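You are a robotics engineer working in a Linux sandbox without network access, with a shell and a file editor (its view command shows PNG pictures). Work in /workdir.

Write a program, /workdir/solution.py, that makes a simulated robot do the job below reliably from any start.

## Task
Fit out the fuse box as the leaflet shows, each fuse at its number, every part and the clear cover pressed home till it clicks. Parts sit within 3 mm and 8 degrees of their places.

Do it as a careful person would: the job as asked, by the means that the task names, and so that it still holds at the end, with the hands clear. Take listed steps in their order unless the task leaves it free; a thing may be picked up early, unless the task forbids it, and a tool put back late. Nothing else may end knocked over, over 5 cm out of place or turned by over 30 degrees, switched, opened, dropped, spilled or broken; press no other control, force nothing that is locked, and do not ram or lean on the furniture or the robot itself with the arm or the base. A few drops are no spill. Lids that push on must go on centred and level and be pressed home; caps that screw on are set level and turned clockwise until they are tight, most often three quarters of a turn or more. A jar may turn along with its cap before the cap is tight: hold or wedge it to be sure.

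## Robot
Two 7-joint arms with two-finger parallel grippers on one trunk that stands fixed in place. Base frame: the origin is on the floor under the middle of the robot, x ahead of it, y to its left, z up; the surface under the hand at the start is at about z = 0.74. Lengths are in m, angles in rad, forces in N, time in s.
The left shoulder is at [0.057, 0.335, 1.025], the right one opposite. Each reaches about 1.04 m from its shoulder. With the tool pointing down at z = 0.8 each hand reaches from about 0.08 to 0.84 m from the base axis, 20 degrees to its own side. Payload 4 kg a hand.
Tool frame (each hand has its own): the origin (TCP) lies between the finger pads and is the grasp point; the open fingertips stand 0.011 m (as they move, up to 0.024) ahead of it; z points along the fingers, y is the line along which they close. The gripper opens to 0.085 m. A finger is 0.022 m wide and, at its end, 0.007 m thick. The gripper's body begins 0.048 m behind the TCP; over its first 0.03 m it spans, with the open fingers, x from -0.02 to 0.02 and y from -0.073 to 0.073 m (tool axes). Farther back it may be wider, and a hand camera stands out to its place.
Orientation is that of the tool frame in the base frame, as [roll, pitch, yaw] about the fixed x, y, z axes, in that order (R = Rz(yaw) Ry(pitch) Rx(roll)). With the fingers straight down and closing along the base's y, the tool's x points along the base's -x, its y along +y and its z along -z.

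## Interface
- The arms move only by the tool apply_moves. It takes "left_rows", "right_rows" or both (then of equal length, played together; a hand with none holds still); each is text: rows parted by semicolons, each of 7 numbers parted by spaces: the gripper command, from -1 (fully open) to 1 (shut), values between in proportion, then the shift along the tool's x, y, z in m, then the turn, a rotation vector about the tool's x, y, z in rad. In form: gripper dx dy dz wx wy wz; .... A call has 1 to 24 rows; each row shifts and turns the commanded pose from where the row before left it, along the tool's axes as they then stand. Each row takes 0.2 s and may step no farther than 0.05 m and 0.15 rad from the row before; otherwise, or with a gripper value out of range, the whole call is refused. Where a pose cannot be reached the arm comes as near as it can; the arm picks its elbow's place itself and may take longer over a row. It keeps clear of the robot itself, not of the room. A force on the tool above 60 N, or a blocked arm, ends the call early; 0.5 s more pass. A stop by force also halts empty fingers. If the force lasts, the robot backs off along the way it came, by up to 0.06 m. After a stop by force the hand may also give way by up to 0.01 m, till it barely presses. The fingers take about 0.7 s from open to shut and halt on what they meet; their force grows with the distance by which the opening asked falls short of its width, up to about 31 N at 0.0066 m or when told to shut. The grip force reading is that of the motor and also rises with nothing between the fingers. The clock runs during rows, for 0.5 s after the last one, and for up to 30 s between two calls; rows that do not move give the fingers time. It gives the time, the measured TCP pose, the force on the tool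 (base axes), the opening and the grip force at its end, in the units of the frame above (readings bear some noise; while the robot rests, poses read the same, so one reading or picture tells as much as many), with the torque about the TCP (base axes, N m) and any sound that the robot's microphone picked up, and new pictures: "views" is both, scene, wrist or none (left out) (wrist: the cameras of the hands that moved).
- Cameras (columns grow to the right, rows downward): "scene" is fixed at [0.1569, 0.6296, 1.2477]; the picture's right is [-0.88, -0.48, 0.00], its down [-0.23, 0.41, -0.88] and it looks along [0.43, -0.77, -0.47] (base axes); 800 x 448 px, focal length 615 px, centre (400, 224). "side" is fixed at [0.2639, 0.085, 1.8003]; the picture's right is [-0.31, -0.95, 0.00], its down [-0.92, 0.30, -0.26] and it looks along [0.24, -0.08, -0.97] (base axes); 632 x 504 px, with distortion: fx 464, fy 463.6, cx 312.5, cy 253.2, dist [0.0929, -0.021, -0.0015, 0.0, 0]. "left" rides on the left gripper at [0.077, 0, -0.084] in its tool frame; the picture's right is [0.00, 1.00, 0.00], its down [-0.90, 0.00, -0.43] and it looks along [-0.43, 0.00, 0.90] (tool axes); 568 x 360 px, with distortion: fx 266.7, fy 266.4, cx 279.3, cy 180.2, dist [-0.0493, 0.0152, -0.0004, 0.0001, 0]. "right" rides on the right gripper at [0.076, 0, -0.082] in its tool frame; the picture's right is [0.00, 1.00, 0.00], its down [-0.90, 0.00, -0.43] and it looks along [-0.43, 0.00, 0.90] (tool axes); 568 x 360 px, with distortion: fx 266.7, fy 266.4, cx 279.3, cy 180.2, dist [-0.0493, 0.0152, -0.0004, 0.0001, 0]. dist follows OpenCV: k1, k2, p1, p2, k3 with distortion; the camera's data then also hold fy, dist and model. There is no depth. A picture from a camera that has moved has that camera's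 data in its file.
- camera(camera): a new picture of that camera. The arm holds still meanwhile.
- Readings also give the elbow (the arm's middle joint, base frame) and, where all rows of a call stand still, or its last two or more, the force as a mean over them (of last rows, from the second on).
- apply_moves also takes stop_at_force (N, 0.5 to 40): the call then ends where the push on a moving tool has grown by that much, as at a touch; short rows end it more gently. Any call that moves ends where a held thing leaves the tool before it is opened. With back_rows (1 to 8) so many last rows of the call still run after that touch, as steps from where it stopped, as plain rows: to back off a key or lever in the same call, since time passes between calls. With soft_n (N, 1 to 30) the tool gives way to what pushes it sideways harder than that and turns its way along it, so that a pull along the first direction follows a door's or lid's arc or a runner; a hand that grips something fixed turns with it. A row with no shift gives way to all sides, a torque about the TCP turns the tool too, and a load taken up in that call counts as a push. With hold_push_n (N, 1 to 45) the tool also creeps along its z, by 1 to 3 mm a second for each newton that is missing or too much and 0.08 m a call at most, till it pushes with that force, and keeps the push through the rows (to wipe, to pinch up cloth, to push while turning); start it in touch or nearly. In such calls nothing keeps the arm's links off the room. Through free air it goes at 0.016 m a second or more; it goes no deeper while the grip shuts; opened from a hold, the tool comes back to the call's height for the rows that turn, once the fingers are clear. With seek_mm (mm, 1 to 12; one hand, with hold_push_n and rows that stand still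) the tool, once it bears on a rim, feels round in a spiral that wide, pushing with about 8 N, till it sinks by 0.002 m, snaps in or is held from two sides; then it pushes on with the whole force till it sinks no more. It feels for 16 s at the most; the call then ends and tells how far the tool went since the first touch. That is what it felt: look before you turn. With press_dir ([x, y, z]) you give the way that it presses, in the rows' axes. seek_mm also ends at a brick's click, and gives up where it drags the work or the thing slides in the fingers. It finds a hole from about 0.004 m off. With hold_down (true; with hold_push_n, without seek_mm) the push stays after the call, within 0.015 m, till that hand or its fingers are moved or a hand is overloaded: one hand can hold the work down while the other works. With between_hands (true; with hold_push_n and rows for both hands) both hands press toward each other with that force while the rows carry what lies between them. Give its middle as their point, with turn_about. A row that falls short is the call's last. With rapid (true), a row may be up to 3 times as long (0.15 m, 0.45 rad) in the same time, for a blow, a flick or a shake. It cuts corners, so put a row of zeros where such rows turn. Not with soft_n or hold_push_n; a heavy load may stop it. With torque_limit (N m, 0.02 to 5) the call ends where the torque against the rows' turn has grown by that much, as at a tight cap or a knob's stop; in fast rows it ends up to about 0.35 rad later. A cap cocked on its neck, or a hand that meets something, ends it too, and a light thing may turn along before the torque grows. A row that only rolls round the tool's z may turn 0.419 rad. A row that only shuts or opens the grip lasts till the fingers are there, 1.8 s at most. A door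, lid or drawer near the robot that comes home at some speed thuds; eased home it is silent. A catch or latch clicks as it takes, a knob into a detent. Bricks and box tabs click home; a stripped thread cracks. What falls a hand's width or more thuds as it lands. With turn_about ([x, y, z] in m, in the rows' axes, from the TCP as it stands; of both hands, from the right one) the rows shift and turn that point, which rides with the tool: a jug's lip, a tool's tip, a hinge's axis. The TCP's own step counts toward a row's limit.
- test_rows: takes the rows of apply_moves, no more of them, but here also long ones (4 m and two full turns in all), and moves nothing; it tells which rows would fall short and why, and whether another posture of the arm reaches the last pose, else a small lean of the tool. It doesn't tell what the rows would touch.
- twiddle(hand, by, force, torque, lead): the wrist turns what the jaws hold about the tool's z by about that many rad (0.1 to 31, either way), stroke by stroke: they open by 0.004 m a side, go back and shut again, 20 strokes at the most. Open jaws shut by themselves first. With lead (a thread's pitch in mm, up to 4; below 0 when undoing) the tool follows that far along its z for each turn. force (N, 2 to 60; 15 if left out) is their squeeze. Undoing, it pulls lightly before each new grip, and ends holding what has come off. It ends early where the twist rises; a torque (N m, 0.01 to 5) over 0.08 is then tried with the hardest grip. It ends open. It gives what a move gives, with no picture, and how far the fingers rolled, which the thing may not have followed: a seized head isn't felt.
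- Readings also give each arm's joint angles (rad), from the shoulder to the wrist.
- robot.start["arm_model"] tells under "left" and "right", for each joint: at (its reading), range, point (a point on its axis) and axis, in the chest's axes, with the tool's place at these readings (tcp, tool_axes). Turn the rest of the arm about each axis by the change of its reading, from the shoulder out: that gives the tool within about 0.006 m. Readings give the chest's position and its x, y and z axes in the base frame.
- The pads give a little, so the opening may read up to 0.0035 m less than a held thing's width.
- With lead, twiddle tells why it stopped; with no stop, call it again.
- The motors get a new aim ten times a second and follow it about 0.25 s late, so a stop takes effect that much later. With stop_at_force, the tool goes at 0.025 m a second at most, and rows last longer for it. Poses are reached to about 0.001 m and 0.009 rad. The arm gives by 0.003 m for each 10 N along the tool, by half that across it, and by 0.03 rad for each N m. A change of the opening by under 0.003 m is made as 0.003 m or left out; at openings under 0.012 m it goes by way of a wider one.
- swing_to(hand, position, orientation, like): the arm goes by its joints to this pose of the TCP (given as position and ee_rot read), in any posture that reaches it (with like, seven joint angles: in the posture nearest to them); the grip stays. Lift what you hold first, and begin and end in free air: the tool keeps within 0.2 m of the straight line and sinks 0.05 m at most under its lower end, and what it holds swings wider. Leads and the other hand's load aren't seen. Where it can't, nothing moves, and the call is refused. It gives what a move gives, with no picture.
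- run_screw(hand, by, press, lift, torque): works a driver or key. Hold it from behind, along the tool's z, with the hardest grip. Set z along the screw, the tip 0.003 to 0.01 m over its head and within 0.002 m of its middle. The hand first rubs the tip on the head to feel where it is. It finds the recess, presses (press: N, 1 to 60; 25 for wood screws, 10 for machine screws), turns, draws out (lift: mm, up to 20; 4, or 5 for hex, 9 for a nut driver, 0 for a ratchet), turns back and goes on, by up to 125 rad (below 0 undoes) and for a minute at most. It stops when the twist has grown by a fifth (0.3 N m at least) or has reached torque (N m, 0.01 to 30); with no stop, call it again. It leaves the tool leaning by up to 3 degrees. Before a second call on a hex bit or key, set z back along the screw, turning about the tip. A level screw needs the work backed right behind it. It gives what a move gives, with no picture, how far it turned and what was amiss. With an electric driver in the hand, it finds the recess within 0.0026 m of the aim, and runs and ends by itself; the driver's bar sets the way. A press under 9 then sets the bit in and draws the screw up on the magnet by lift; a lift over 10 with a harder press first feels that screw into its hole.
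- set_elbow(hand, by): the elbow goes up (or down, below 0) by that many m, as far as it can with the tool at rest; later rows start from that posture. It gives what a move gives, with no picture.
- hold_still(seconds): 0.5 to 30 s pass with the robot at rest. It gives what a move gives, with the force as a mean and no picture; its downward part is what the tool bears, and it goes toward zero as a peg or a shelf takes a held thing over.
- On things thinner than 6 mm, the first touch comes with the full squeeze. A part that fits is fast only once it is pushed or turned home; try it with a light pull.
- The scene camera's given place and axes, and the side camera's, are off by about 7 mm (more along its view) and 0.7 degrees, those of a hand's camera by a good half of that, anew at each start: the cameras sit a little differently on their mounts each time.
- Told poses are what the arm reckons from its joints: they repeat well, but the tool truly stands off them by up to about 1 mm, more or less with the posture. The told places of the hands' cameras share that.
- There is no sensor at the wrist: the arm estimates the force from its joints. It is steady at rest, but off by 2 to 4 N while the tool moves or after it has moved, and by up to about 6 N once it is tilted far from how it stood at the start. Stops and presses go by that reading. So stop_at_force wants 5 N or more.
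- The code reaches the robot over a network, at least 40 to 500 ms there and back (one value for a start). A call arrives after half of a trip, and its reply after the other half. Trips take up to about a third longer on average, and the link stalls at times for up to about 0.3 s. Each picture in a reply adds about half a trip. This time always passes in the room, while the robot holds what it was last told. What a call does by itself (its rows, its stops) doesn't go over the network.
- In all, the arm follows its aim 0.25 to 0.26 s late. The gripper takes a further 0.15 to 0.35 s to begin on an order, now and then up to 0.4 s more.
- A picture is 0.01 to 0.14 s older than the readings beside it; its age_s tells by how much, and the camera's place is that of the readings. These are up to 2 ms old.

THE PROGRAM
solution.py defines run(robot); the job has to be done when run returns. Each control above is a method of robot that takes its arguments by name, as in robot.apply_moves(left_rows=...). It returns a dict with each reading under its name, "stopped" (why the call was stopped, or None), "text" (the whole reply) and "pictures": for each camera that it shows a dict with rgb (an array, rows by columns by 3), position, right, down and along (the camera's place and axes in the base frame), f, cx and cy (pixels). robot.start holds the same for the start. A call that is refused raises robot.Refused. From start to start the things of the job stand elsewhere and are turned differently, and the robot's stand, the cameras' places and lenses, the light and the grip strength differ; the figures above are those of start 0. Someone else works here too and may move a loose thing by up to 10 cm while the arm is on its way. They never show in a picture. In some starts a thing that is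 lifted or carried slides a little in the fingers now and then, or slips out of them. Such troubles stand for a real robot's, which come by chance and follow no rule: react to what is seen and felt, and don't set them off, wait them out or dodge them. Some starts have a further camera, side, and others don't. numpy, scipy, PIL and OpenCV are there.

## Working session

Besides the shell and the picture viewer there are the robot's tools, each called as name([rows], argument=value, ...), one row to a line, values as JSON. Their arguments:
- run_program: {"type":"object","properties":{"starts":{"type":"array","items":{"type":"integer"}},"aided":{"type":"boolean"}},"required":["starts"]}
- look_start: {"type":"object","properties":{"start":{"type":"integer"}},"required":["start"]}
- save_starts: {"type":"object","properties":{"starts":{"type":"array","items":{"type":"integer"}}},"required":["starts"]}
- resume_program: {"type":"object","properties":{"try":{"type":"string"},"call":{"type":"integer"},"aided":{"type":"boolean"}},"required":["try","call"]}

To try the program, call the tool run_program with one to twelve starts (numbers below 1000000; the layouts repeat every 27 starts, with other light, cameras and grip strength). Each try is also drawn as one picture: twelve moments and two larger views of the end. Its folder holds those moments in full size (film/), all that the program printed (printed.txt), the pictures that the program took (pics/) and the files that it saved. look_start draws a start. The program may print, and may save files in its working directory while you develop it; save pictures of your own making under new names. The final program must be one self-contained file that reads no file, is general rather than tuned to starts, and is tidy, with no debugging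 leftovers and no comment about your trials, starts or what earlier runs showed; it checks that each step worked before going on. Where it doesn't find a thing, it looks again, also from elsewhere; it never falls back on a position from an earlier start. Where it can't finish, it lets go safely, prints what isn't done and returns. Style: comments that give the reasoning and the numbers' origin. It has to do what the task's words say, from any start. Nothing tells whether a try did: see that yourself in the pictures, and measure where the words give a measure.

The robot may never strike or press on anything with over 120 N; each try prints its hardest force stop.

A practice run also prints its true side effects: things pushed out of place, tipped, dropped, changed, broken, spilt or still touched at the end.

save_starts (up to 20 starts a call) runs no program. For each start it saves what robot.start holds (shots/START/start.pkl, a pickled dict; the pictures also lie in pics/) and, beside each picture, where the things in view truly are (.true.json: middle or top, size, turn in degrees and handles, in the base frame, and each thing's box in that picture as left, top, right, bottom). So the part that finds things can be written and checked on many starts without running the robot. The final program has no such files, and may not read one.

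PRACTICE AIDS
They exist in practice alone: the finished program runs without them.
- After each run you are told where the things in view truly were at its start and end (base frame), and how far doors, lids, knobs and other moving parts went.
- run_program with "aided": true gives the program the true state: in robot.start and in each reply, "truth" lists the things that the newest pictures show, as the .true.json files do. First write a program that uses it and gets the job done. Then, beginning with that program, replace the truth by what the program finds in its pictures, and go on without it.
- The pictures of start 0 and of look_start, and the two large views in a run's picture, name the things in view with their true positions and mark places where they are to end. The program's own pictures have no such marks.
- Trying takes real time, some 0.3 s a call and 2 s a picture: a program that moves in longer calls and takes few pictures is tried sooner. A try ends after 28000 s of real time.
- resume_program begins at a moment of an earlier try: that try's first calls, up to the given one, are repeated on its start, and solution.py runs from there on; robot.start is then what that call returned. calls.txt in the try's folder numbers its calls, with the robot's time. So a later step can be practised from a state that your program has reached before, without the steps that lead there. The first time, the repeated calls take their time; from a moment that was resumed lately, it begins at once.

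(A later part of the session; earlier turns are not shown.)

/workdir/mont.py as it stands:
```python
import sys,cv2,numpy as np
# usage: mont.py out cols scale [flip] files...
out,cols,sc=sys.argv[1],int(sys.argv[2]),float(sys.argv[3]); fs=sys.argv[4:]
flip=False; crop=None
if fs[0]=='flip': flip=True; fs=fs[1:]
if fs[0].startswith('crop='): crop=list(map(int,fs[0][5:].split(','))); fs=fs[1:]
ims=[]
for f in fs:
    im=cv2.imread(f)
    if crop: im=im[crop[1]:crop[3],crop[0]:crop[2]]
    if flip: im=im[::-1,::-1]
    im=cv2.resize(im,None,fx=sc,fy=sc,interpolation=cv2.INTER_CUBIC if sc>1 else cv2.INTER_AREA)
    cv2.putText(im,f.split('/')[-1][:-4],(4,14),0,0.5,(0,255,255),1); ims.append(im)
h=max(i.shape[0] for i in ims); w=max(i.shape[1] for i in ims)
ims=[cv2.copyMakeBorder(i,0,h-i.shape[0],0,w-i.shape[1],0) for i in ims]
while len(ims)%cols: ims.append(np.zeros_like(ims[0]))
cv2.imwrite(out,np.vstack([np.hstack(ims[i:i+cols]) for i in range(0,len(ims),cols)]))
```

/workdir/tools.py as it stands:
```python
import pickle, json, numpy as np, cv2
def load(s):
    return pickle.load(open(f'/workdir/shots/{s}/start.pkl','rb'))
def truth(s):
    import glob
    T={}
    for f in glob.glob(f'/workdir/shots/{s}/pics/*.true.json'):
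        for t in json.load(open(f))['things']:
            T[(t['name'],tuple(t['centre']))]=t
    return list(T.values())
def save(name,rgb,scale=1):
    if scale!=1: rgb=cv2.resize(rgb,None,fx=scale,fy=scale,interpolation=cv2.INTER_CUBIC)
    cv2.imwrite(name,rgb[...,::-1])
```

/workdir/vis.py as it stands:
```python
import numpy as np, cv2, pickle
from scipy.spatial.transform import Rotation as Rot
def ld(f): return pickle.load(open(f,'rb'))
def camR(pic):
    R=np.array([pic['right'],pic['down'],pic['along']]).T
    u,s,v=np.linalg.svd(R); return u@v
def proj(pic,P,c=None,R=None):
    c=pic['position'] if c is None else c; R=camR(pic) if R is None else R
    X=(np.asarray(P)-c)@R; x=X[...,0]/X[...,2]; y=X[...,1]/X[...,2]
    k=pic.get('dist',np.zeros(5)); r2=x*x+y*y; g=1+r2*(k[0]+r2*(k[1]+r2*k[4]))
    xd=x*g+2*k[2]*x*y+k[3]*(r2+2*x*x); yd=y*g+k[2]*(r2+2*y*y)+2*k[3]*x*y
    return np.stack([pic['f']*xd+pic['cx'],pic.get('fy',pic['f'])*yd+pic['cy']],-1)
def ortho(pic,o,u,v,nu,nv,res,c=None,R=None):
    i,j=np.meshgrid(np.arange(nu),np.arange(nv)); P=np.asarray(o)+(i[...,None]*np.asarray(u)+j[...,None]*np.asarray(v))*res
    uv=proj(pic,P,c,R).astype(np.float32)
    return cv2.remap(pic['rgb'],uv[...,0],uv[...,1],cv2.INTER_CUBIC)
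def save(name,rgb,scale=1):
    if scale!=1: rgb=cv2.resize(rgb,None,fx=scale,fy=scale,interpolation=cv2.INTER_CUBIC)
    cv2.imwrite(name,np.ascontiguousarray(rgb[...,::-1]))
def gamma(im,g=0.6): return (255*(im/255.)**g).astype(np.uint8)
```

View /workdir/tmp/a.png

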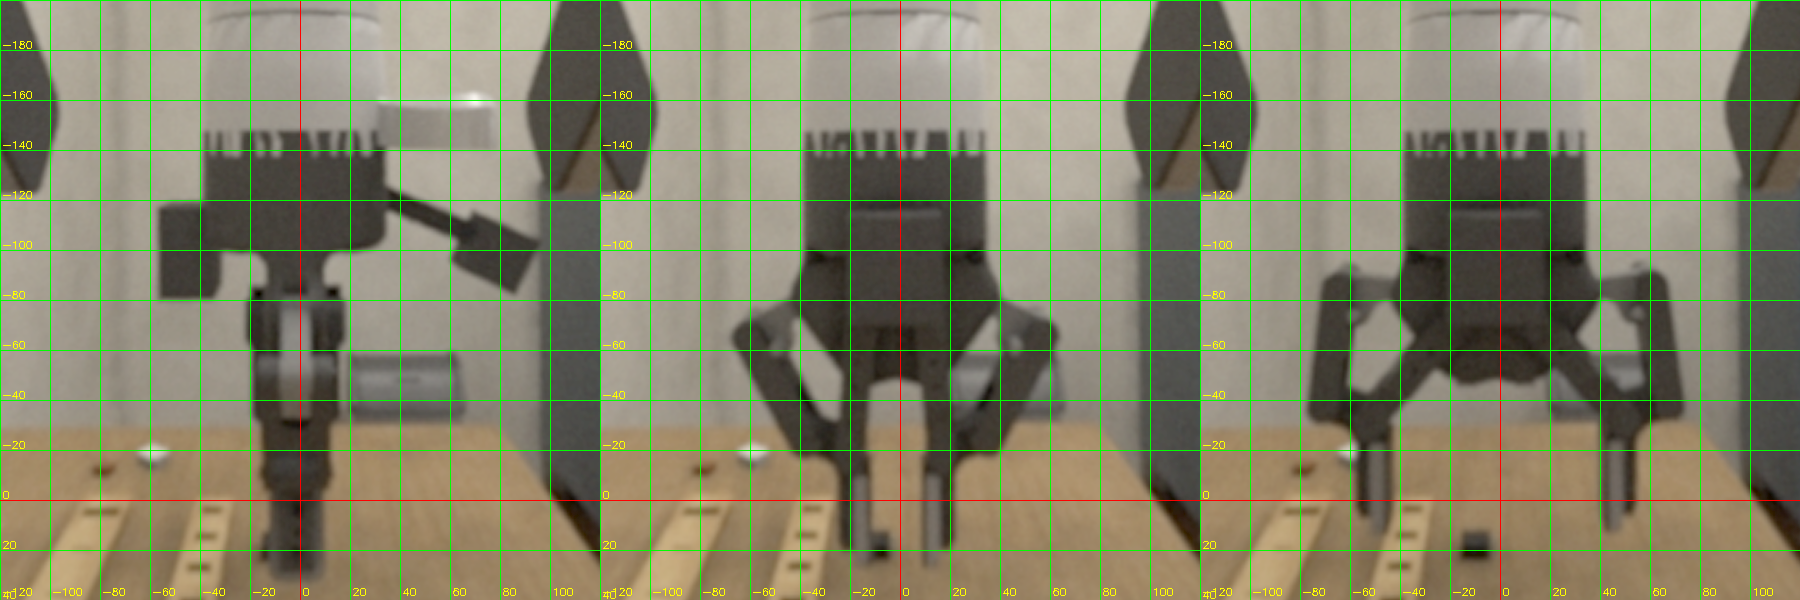

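```bash
cd /workdir; python3 - <<'E'
from vis import *
out=[]
for k,z in [(0,0.772),(5,0.772)]:
    a=ld(f'runs/005_start0/box{k:02d}.pkl')
    res=0.00018
    im=gamma(ortho(a['pic'],[0.66,0.06,z],[0,-1,0],[-1,0,0],1800,900,res),0.7).copy()
    for y in range(60,-261,-20):
        x=int((60-y)/0.18); cv2.line(im,(x,0),(x,20),(0,255,0),1); cv2.putText(im,str(y),(x+2,30),0,0.4,(255,255,0))
    for y in range(660,499,-20):
        x=int((660-y)/0.18); cv2.line(im,(0,x),(20,x),(0,255,0),1); cv2.putText(im,str(y),(22,x),0,0.4,(255,255,0))
    out.append(im)
save('tmp/a.png',np.vstack(out))
E
cd runs/005_start0; python3 /workdir/mont.py /workdir/tmp/b.png 2 1.7 flip box03.png box09.png box06.png box18.png
```

```text
(no output)
```

View /workdir/tmp/a.png

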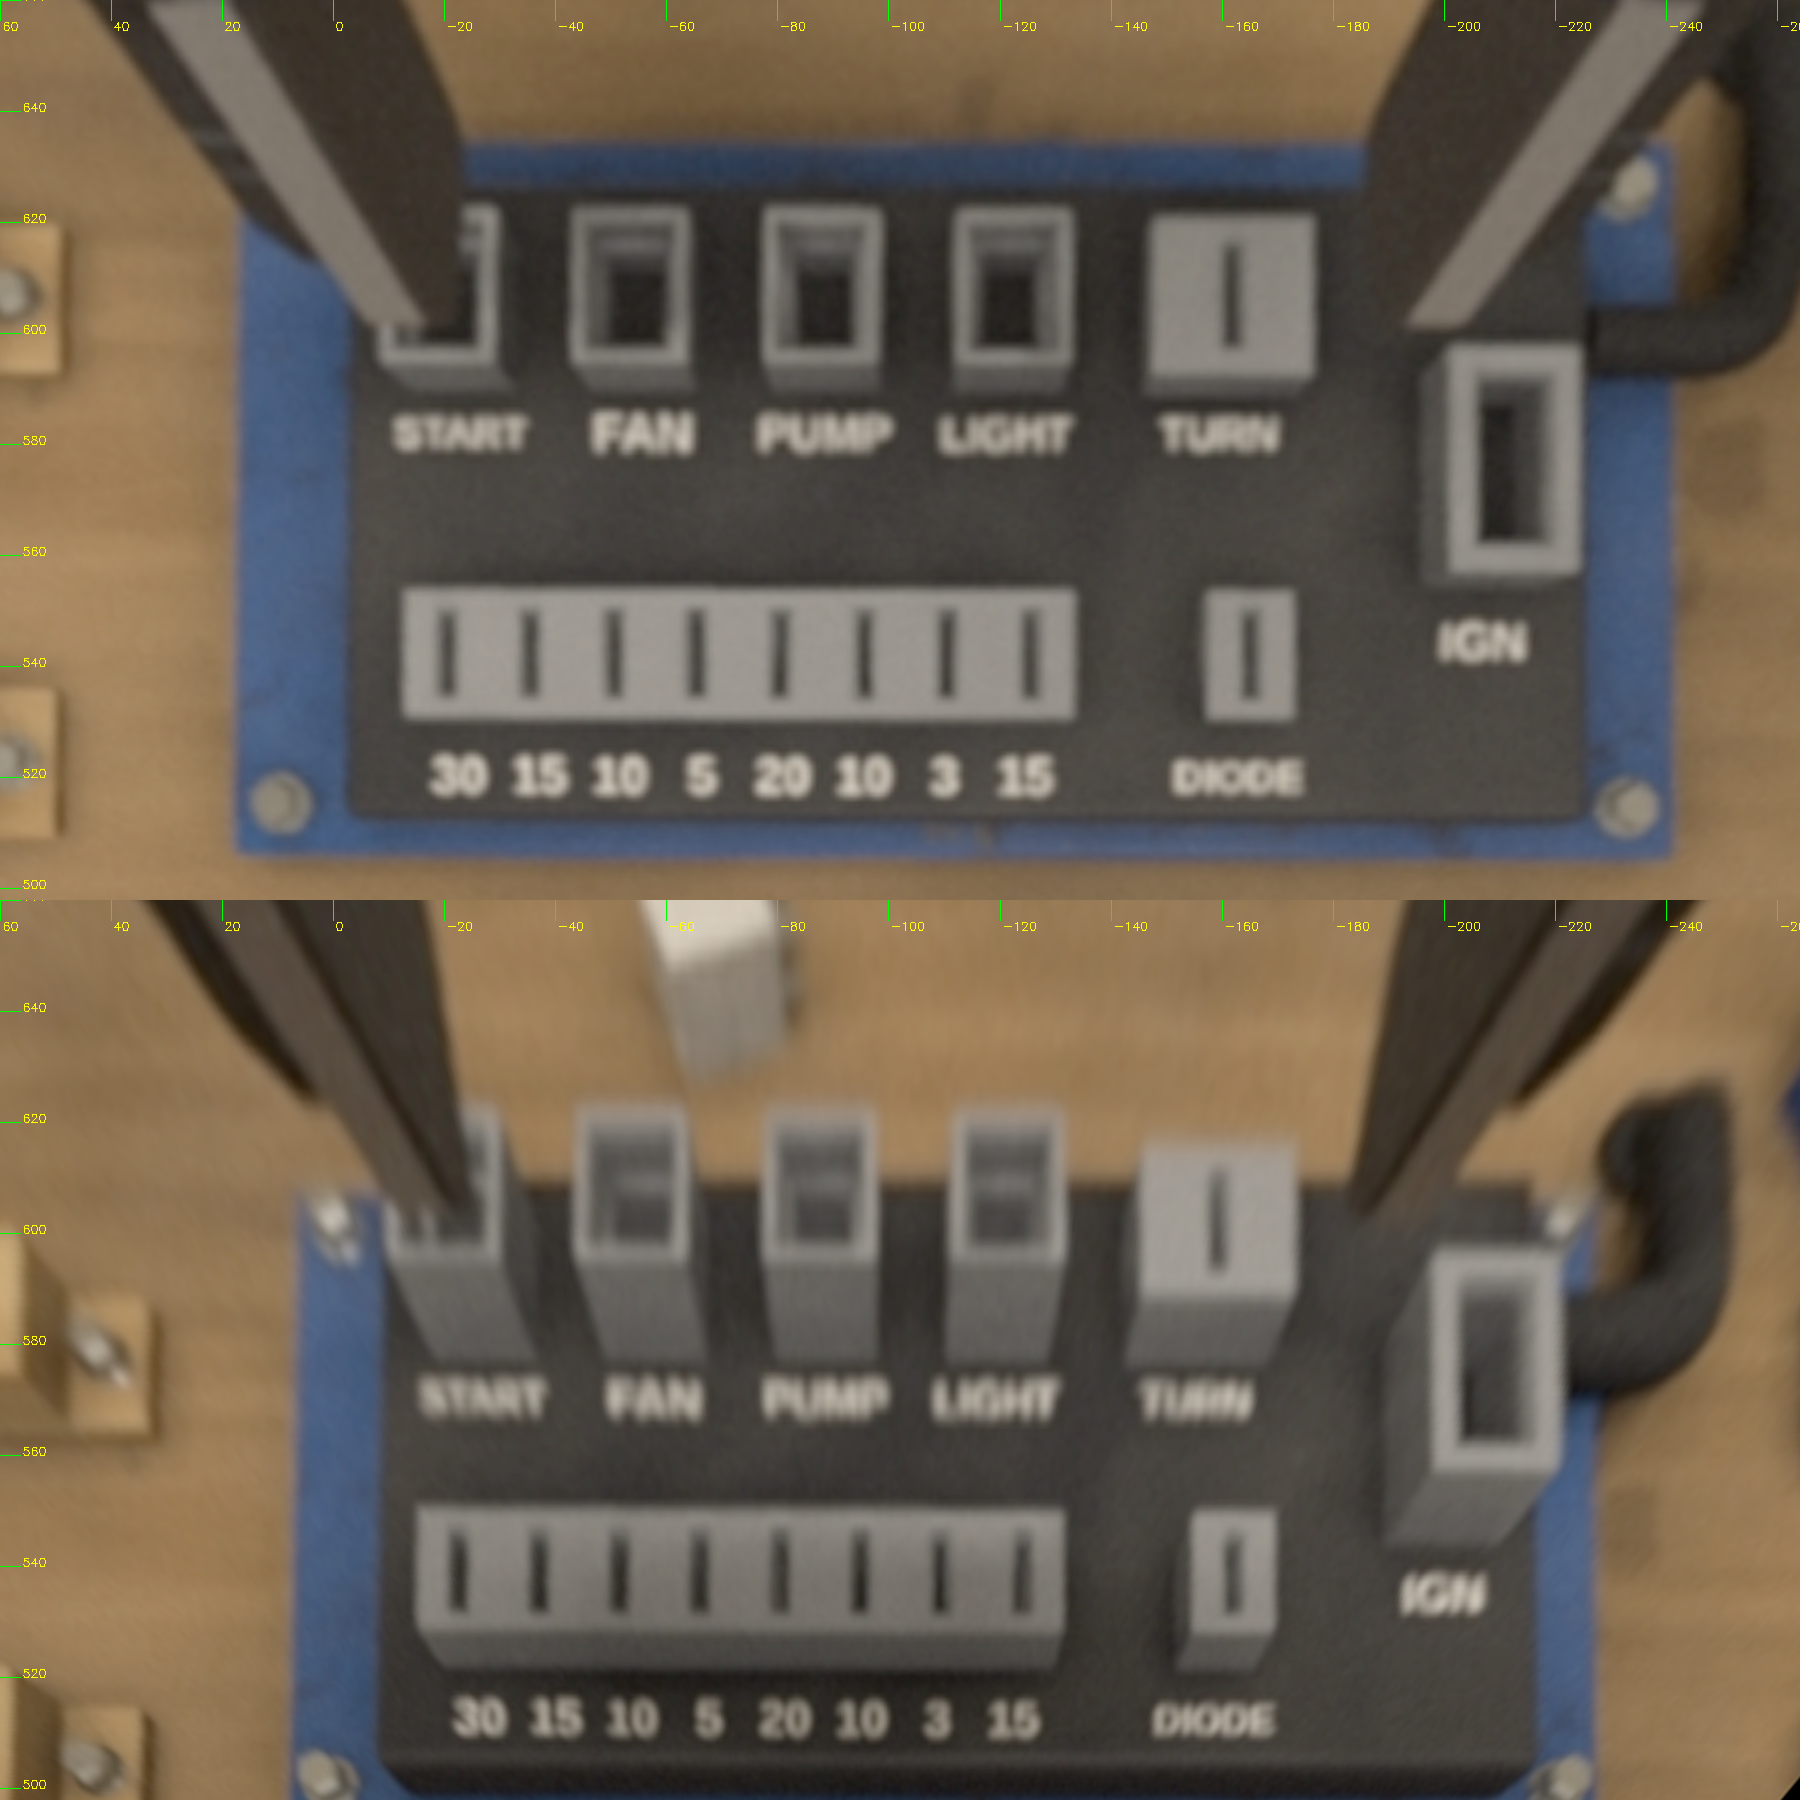

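View /workdir/tmp/b.png

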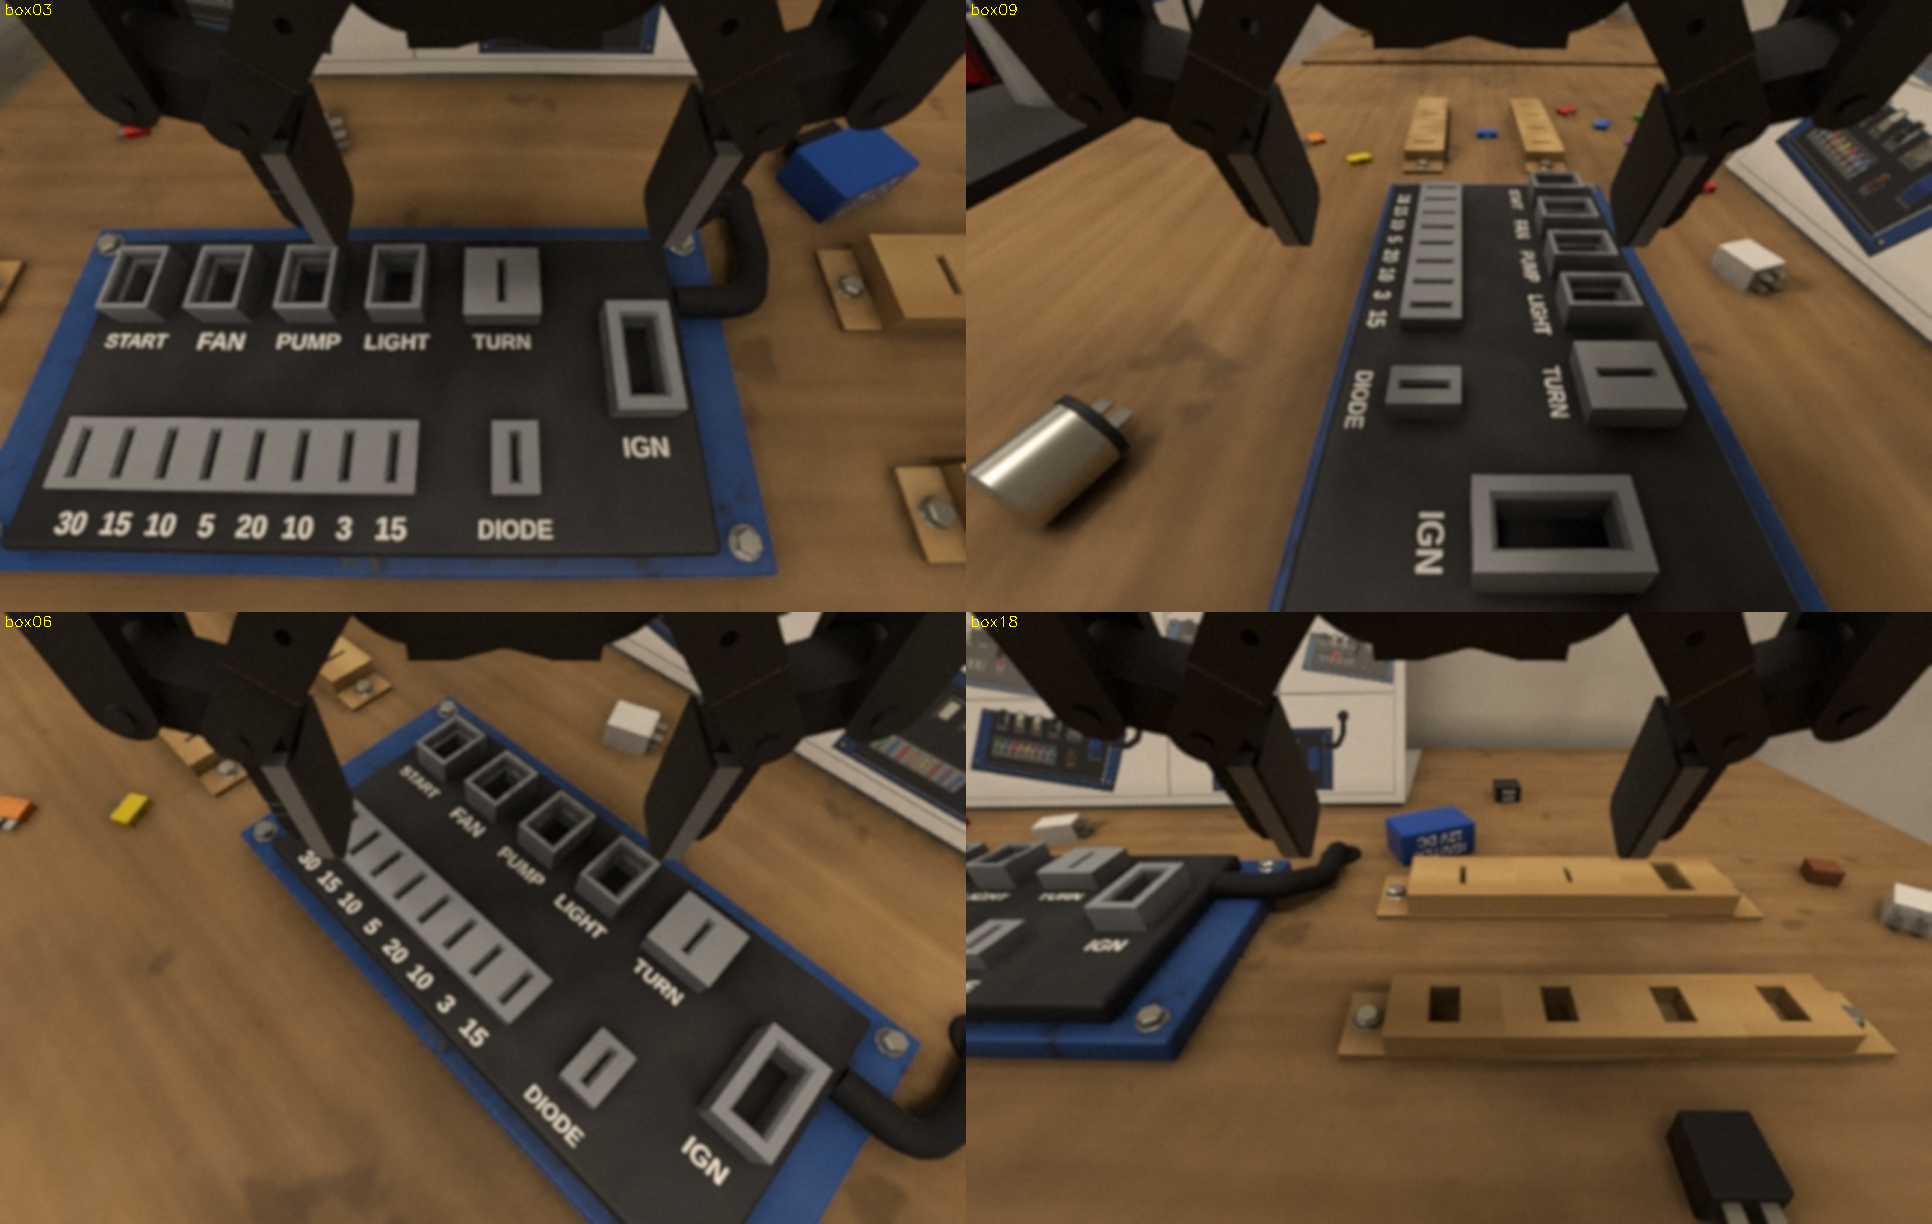

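```bash
cd /workdir; cat > ba.py <<'E'
from vis import *
from scipy.optimize import least_squares
from scipy.ndimage import map_coordinates
import glob,sys
V=[ld(f'runs/005_start0/box{k:02d}.pkl') for k in range(26)]
for k,v in enumerate(V): v['h']=0 if k<19 else 1
masks=[]
for h in (0,1):
    g=np.array([v['pic']['rgb'].astype(float).mean(2) for v in V if v['h']==h])
    sd=cv2.GaussianBlur(g.std(0),(0,0),1); m=(g.max(0)<42)|(sd<7)
    m[:205]=0
    m=cv2.morphologyEx(m.astype(np.uint8),cv2.MORPH_CLOSE,np.ones((25,25))); masks.append(cv2.dilate(m,np.ones((13,13))))
masks[1]=masks[0]=cv2.dilate(masks[0],np.ones((7,7)))
# rects: name, x,y,z,hx,hy,pol (+1 bright inside)
Rs=[('block',542,-73,766,11.7,60.5,1)]+[(f's{i}',542,-20.5-15*i,766,8,1.4,-1) for i in range(8)]
Rs+=[('dio',542,-165,766,11.7,8,1),('dios',542,-165,766,8,1.4,-1),('turn',606.5,-162,767,14.7,14.7,1),('turns',606.5,-162,767,9.7,1.4,-1),('ign',577,-212,770,20.5,12,1),('igns',577,-212,770,15.5,7,-1)]
for i in range(4): Rs+=[(f'r{i}',608,-19.5-34.2*i,772,14.3,10.7,1),(f'ri{i}',608,-19.5-34.2*i,772,12,8.3,-1)]
Rs+=[('plate',571,-112,750,70,140,-1)]
M=np.array([r[1:6] for r in Rs],float); pol=np.array([r[6] for r in Rs])
S=[]
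for i,r in enumerate(Rs):
    for ax in (0,1):
        L=r[5] if ax==0 else r[4]; n=int(np.clip(L/2,1,20))
        for sg in (-1,1):
            for t in ((np.arange(n)+.5)/n*2-1)*(max(L-1.2,0)/L):
                S.append((i,ax,sg,t))
S=np.array(S); idx=S[:,0].astype(int); ax=S[:,1].astype(int)
def pts(M,yaw,d=0):
    m=M[idx]; a=np.where(ax==0,S[:,2],S[:,3]+d); b=np.where(ax==0,S[:,3]+d,S[:,2])
    P=np.c_[m[:,0]+a*m[:,3],m[:,1]+b*m[:,4],m[:,2]]; return P*1e-3
def cam(v,he,dv):
    R=camR(v['pic']); c=v['pic']['position']+R@he[:3]*1e-3+dv[:3]*1e-3
    return c,Rot.from_rotvec(dv[3:]*1e-3).as_matrix()@R@Rot.from_rotvec(he[3:]*1e-3).as_matrix()
def measure(v,M,he,dv,rng):
    c,R=cam(v,he,dv); P=pts(M,0); u=proj(v['pic'],P,c,R); t=proj(v['pic'],pts(M,0,0.01),c,R)-u; t/=np.linalg.norm(t,axis=1)[:,None]
    n=np.c_[-t[:,1],t[:,0]]; o=np.zeros_like(P); o[np.arange(len(P)),ax]=S[:,2]*1e-3
    n*=np.sign(((proj(v['pic'],P+o,c,R)-u)*n).sum(1))[:,None]
    ok=((P-c)@R[:,2]>0.05)&(u[:,0]>8)&(u[:,0]<560)&(u[:,1]>8)&(u[:,1]<352)&(np.abs(((P-c)@R)[:,0]/((P-c)@R)[:,2])<1.3)
    ui=np.clip(u.round().astype(int),0,[567,359]); ok&=masks[v['h']][ui[:,1],ui[:,0]]==0
    g=v['pic']['rgb'].astype(float); G=g.mean(2); Bl=g[...,0]-g[...,2]
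    s=np.arange(-rng-.5,rng+.6,.25); q=u[:,None]+n[:,None]*s[None,:,None]
    pr=sum(map_coordinates(G,[q[...,1]+k*t[:,1:],q[...,0]+k*t[:,:1]],order=3,prefilter=True,mode='nearest') for k in(-1,0,1))/3
    pb=map_coordinates(Bl,[q[...,1],q[...,0]],order=3,mode='nearest'); pr=np.where((idx==len(Rs)-1)[:,None],pb,pr)
    d=-(pr[:,4:]-pr[:,:-4])*pol[idx][:,None]; sd=s[2:-2]; j=d.argmax(1); ok&=(j>0)&(j<len(sd)-1); j=np.clip(j,1,len(sd)-2); I=np.arange(len(j))
    a,b,e=d[I,j-1],d[I,j],d[I,j+1]; off=sd[j]+.25*.5*(a-e)/np.minimum(a-2*b+e,-1e-9); ok&=b>4
    return ok,u+n*off[:,None],n
he=np.zeros((2,6)); dv=np.zeros((len(V),6)); use=[k for k in range(26) if k not in(15,16,17,18,19,20,21,22)]
from scipy.sparse import lil_matrix
for it,(rng,sig) in enumerate([(6,.01),(5,.01),(4,.01),(3,.01),(2,.01),(2,.5),(2,1),(1.5,1)]):
    ms={k:measure(V[k],M,he[V[k]['h']],dv[k],rng) for k in use}
    M0=M.copy()
    def f(x):
        Mx=x[:M.size].reshape(M.shape); h=x[M.size:M.size+12].reshape(2,6); d=x[M.size+12:].reshape(-1,6); P=pts(Mx,0); r=[]
        for i,k in enumerate(use):
            ok,u,n=ms[k]; c,R=cam(V[k],h[V[k]['h']],d[i]); r.append(((proj(V[k]['pic'],P[ok],c,R)-u[ok])*n[ok]).sum(1))
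        return np.concatenate(r+[(d/np.array([1,1,1,3,3,3])/sig*.3).ravel(),h.ravel()*.01,((Mx-M0)[:,3:]*(3 if it<3 else .03)).ravel()])
    x=np.r_[M.ravel(),he.ravel(),dv[use].ravel()]
    for _ in range(3):
        r=f(x); J=np.array([(f(x+1e-3*e)-r)/1e-3 for e in np.eye(len(x))]).T; N=sum(m[0].sum() for m in ms.values())
        w=np.ones(len(r)); w[:N]=1/(1+(r[:N]/(rng/5))**2)
        x=x-np.linalg.solve(J.T@(J*w[:,None])+1e-4*np.eye(len(x)),J.T@(w*r))
    M=x[:M.size].reshape(M.shape); he=x[M.size:M.size+12].reshape(2,6); dv[use]=x[M.size+12:].reshape(-1,6)
    print(it,N,np.median(np.abs(f(x)[:N])),he.round(2).tolist())
np.set_printoptions(suppress=True,precision=2,linewidth=150)
for r,m in zip(Rs,M): print(r[0],m,m[:3]-M[0,:3])
for k in use: print(k,dv[k])
pickle.dump((M,he,dv,masks),open('tmp/ba.pkl','wb'))
E
time python3 ba.py
```

```text
0 4797 1.208449085647676 [[-0.79, -0.85, -7.17, -10.57, 6.78, 2.49], [3.11, 4.1, -4.61, 22.98, -1.59, -20.16]]
1 5256 0.6307537625443097 [[-0.16, -0.06, -10.5, -14.3, 7.49, -0.73], [6.27, 6.38, -6.7, 29.92, -9.68, -32.84]]
2 5498 0.27412531558515185 [[1.66, 2.46, -11.93, -11.2, 4.22, -2.3], [9.9, 6.18, -8.79, 26.56, -20.39, -45.54]]
3 6487 0.1875711732989105 [[2.07, 3.11, -12.27, -9.53, 3.39, -2.69], [11.4, 5.44, -9.22, 23.32, -25.22, -49.12]]
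4 6382 0.17497116931719303 [[2.11, 3.07, -12.28, -9.72, 3.24, -2.71], [11.1, 4.97, -9.15, 21.57, -23.88, -48.5]]
5 6414 0.1411641894658272 [[1.96, 3.34, -12.65, -9.04, 4.54, -2.48], [10.61, 4.46, -9.09, 19.29, -21.82, -47.17]]
6 6429 0.14100930188276592 [[1.96, 3.37, -12.69, -8.88, 4.8, -2.34], [10.11, 4.05, -8.88, 17.4, -20.18, -47.12]]
7 6324 0.13330669594189137 [[1.99, 3.33, -12.77, -8.98, 4.72, -2.38], [9.47, 3.31, -8.26, 13.77, -17.43, -47.08]]
block [546.53 -67.89 771.11  12.37  64.36] [0. 0. 0.]
s0 [546.42 -11.51 770.68   8.48   1.83] [-0.11 56.38 -0.43]
s1 [541.85 -27.58 770.78   8.94   1.79] [-4.68 40.31 -0.33]
s2 [546.54 -43.68 770.95   8.58   1.77] [ 0.01 24.21 -0.16]
s3 [546.37 -59.88 771.24   8.45   1.78] [-0.16  8.01  0.13]
s4 [546.38 -75.81 771.24   8.46   1.73] [-0.15 -7.92  0.12]
s5 [546.46 -91.73 771.08   8.51   1.7 ] [ -0.07 -23.84  -0.03]
s6 [ 546.47 -107.78  771.22    8.51    1.68] [ -0.06 -39.89   0.1 ]
s7 [ 546.36 -123.72  771.29    8.48    1.67] [ -0.17 -55.84   0.18]
dio [ 546.51 -165.81  771.21   12.33    8.31] [ -0.03 -97.93   0.1 ]
dios [ 546.39 -165.94  771.27    8.51    1.72] [ -0.15 -98.06   0.15]
turn [ 614.58 -161.85  773.03   15.3    15.4 ] [ 68.04 -93.96   1.92]
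turns [ 614.57 -161.79  772.99    9.9     1.64] [ 68.04 -93.9    1.87]
ign [ 582.54 -213.84  776.07   21.33   12.28] [  36.01 -145.96    4.96]
igns [ 581.7  -213.87  776.41   15.4     7.27] [  35.17 -145.98    5.3 ]
r0 [614.75 -11.66 776.68  14.69  10.93] [68.22 56.22  5.57]
ri0 [614.77 -11.41 776.53  12.02   8.43] [68.24 56.48  5.42]
r1 [614.62 -47.8  776.91  14.67  10.96] [68.09 20.09  5.8 ]
ri1 [614.75 -47.5  776.68  12.04   8.23] [68.22 20.39  5.57]
r2 [614.56 -83.88 777.04  14.64  10.93] [ 68.02 -15.99   5.93]
ri2 [614.45 -83.69 776.99  11.97   8.36] [ 67.91 -15.8    5.87]
r3 [ 614.53 -119.89  777.08   14.61   10.93] [ 68.   -52.     5.97]
ri3 [ 614.02 -119.79  777.11   11.6     8.38] [ 67.48 -51.9    6.  ]
plate [ 582.29 -109.79  749.91   74.81  149.76] [ 35.76 -41.91 -21.21]
0 [ 0.26 -0.02  0.03  1.06  1.38 -0.59]
1 [-0.44  0.33  0.23 -0.81  0.19 -0.26]
2 [-0.17  0.17 -0.13 -0.64 -0.03 -0.11]
3 [-0.14 -0.02 -0.12 -0.48  0.35 -0.64]
4 [-0.11  0.25  0.07 -0.72  1.34 -0.09]
5 [-0.13 -0.47 -0.3  -0.05 -1.41  0.79]
6 [-0.32  0.21 -0.13  0.91 -0.91 -0.4 ]
7 [ 0.17 -0.08  0.13  1.66  1.78  0.64]
8 [0.24 0.23 0.2  1.26 1.68 0.38]
9 [ 0.2   0.18  0.46 -0.62  2.51  0.21]
10 [-0.34  0.21 -0.14 -0.13  0.1   0.77]
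11 [ 0.22 -0.23 -0.18  2.71  1.93 -0.13]
12 [-0.19 -0.1  -0.08  2.73 -0.75  0.86]
13 [-0.17 -0.19 -0.12  2.34  0.52  0.63]
14 [-0.17 -0.2  -0.11  1.11  1.37  0.49]
23 [ 0.05 -0.78  0.15 -1.93  0.39  4.93]
24 [ 0.39  0.62 -0.13 -1.42 -0.37 -4.87]
25 [ 0.67 -0.1   0.19  1.53  0.08  0.69]
real	0m18.544s
user	0m21.012s
sys	0m0.220s
```

```bash
cd /workdir
python3 - <<'E'
from vis import *
M,he,dv,masks=ld('tmp/ba.pkl')
out=[]
for f in ['box02','self1']:
    v=ld(f'runs/005_start0/{f}.pkl'); pic=v['pic']; R=camR(pic); c=pic['position']+R@he[0,:3]*1e-3; R=R@Rot.from_rotvec(he[0,3:]*1e-3).as_matrix()
    w=v['w']*1e3; zt=11+np.sqrt(57.5**2-(w/2-5.6)**2)-44
    sc=5; x0,y0=(140,190); im=cv2.resize(gamma(pic['rgb'][y0:y0+140,x0:x0+290],0.55),None,fx=sc,fy=sc,interpolation=cv2.INTER_CUBIC)
    for s in(-1,1):
        for x in(-11,11):
            for y in (w/2,w/2+7):
                for z in (zt,zt-37.5):
                    u=proj(pic,v['p']+v['R']@np.array([x,s*y,z])*1e-3,c,R); u=(u-[x0,y0]+.5)*sc-.5
                    cv2.circle(im,tuple(u.round().astype(int)),2,(255,0,0),-1)
    out.append(im)
save('tmp/a.png',np.vstack(out))
E
```

```text
(no output)
```

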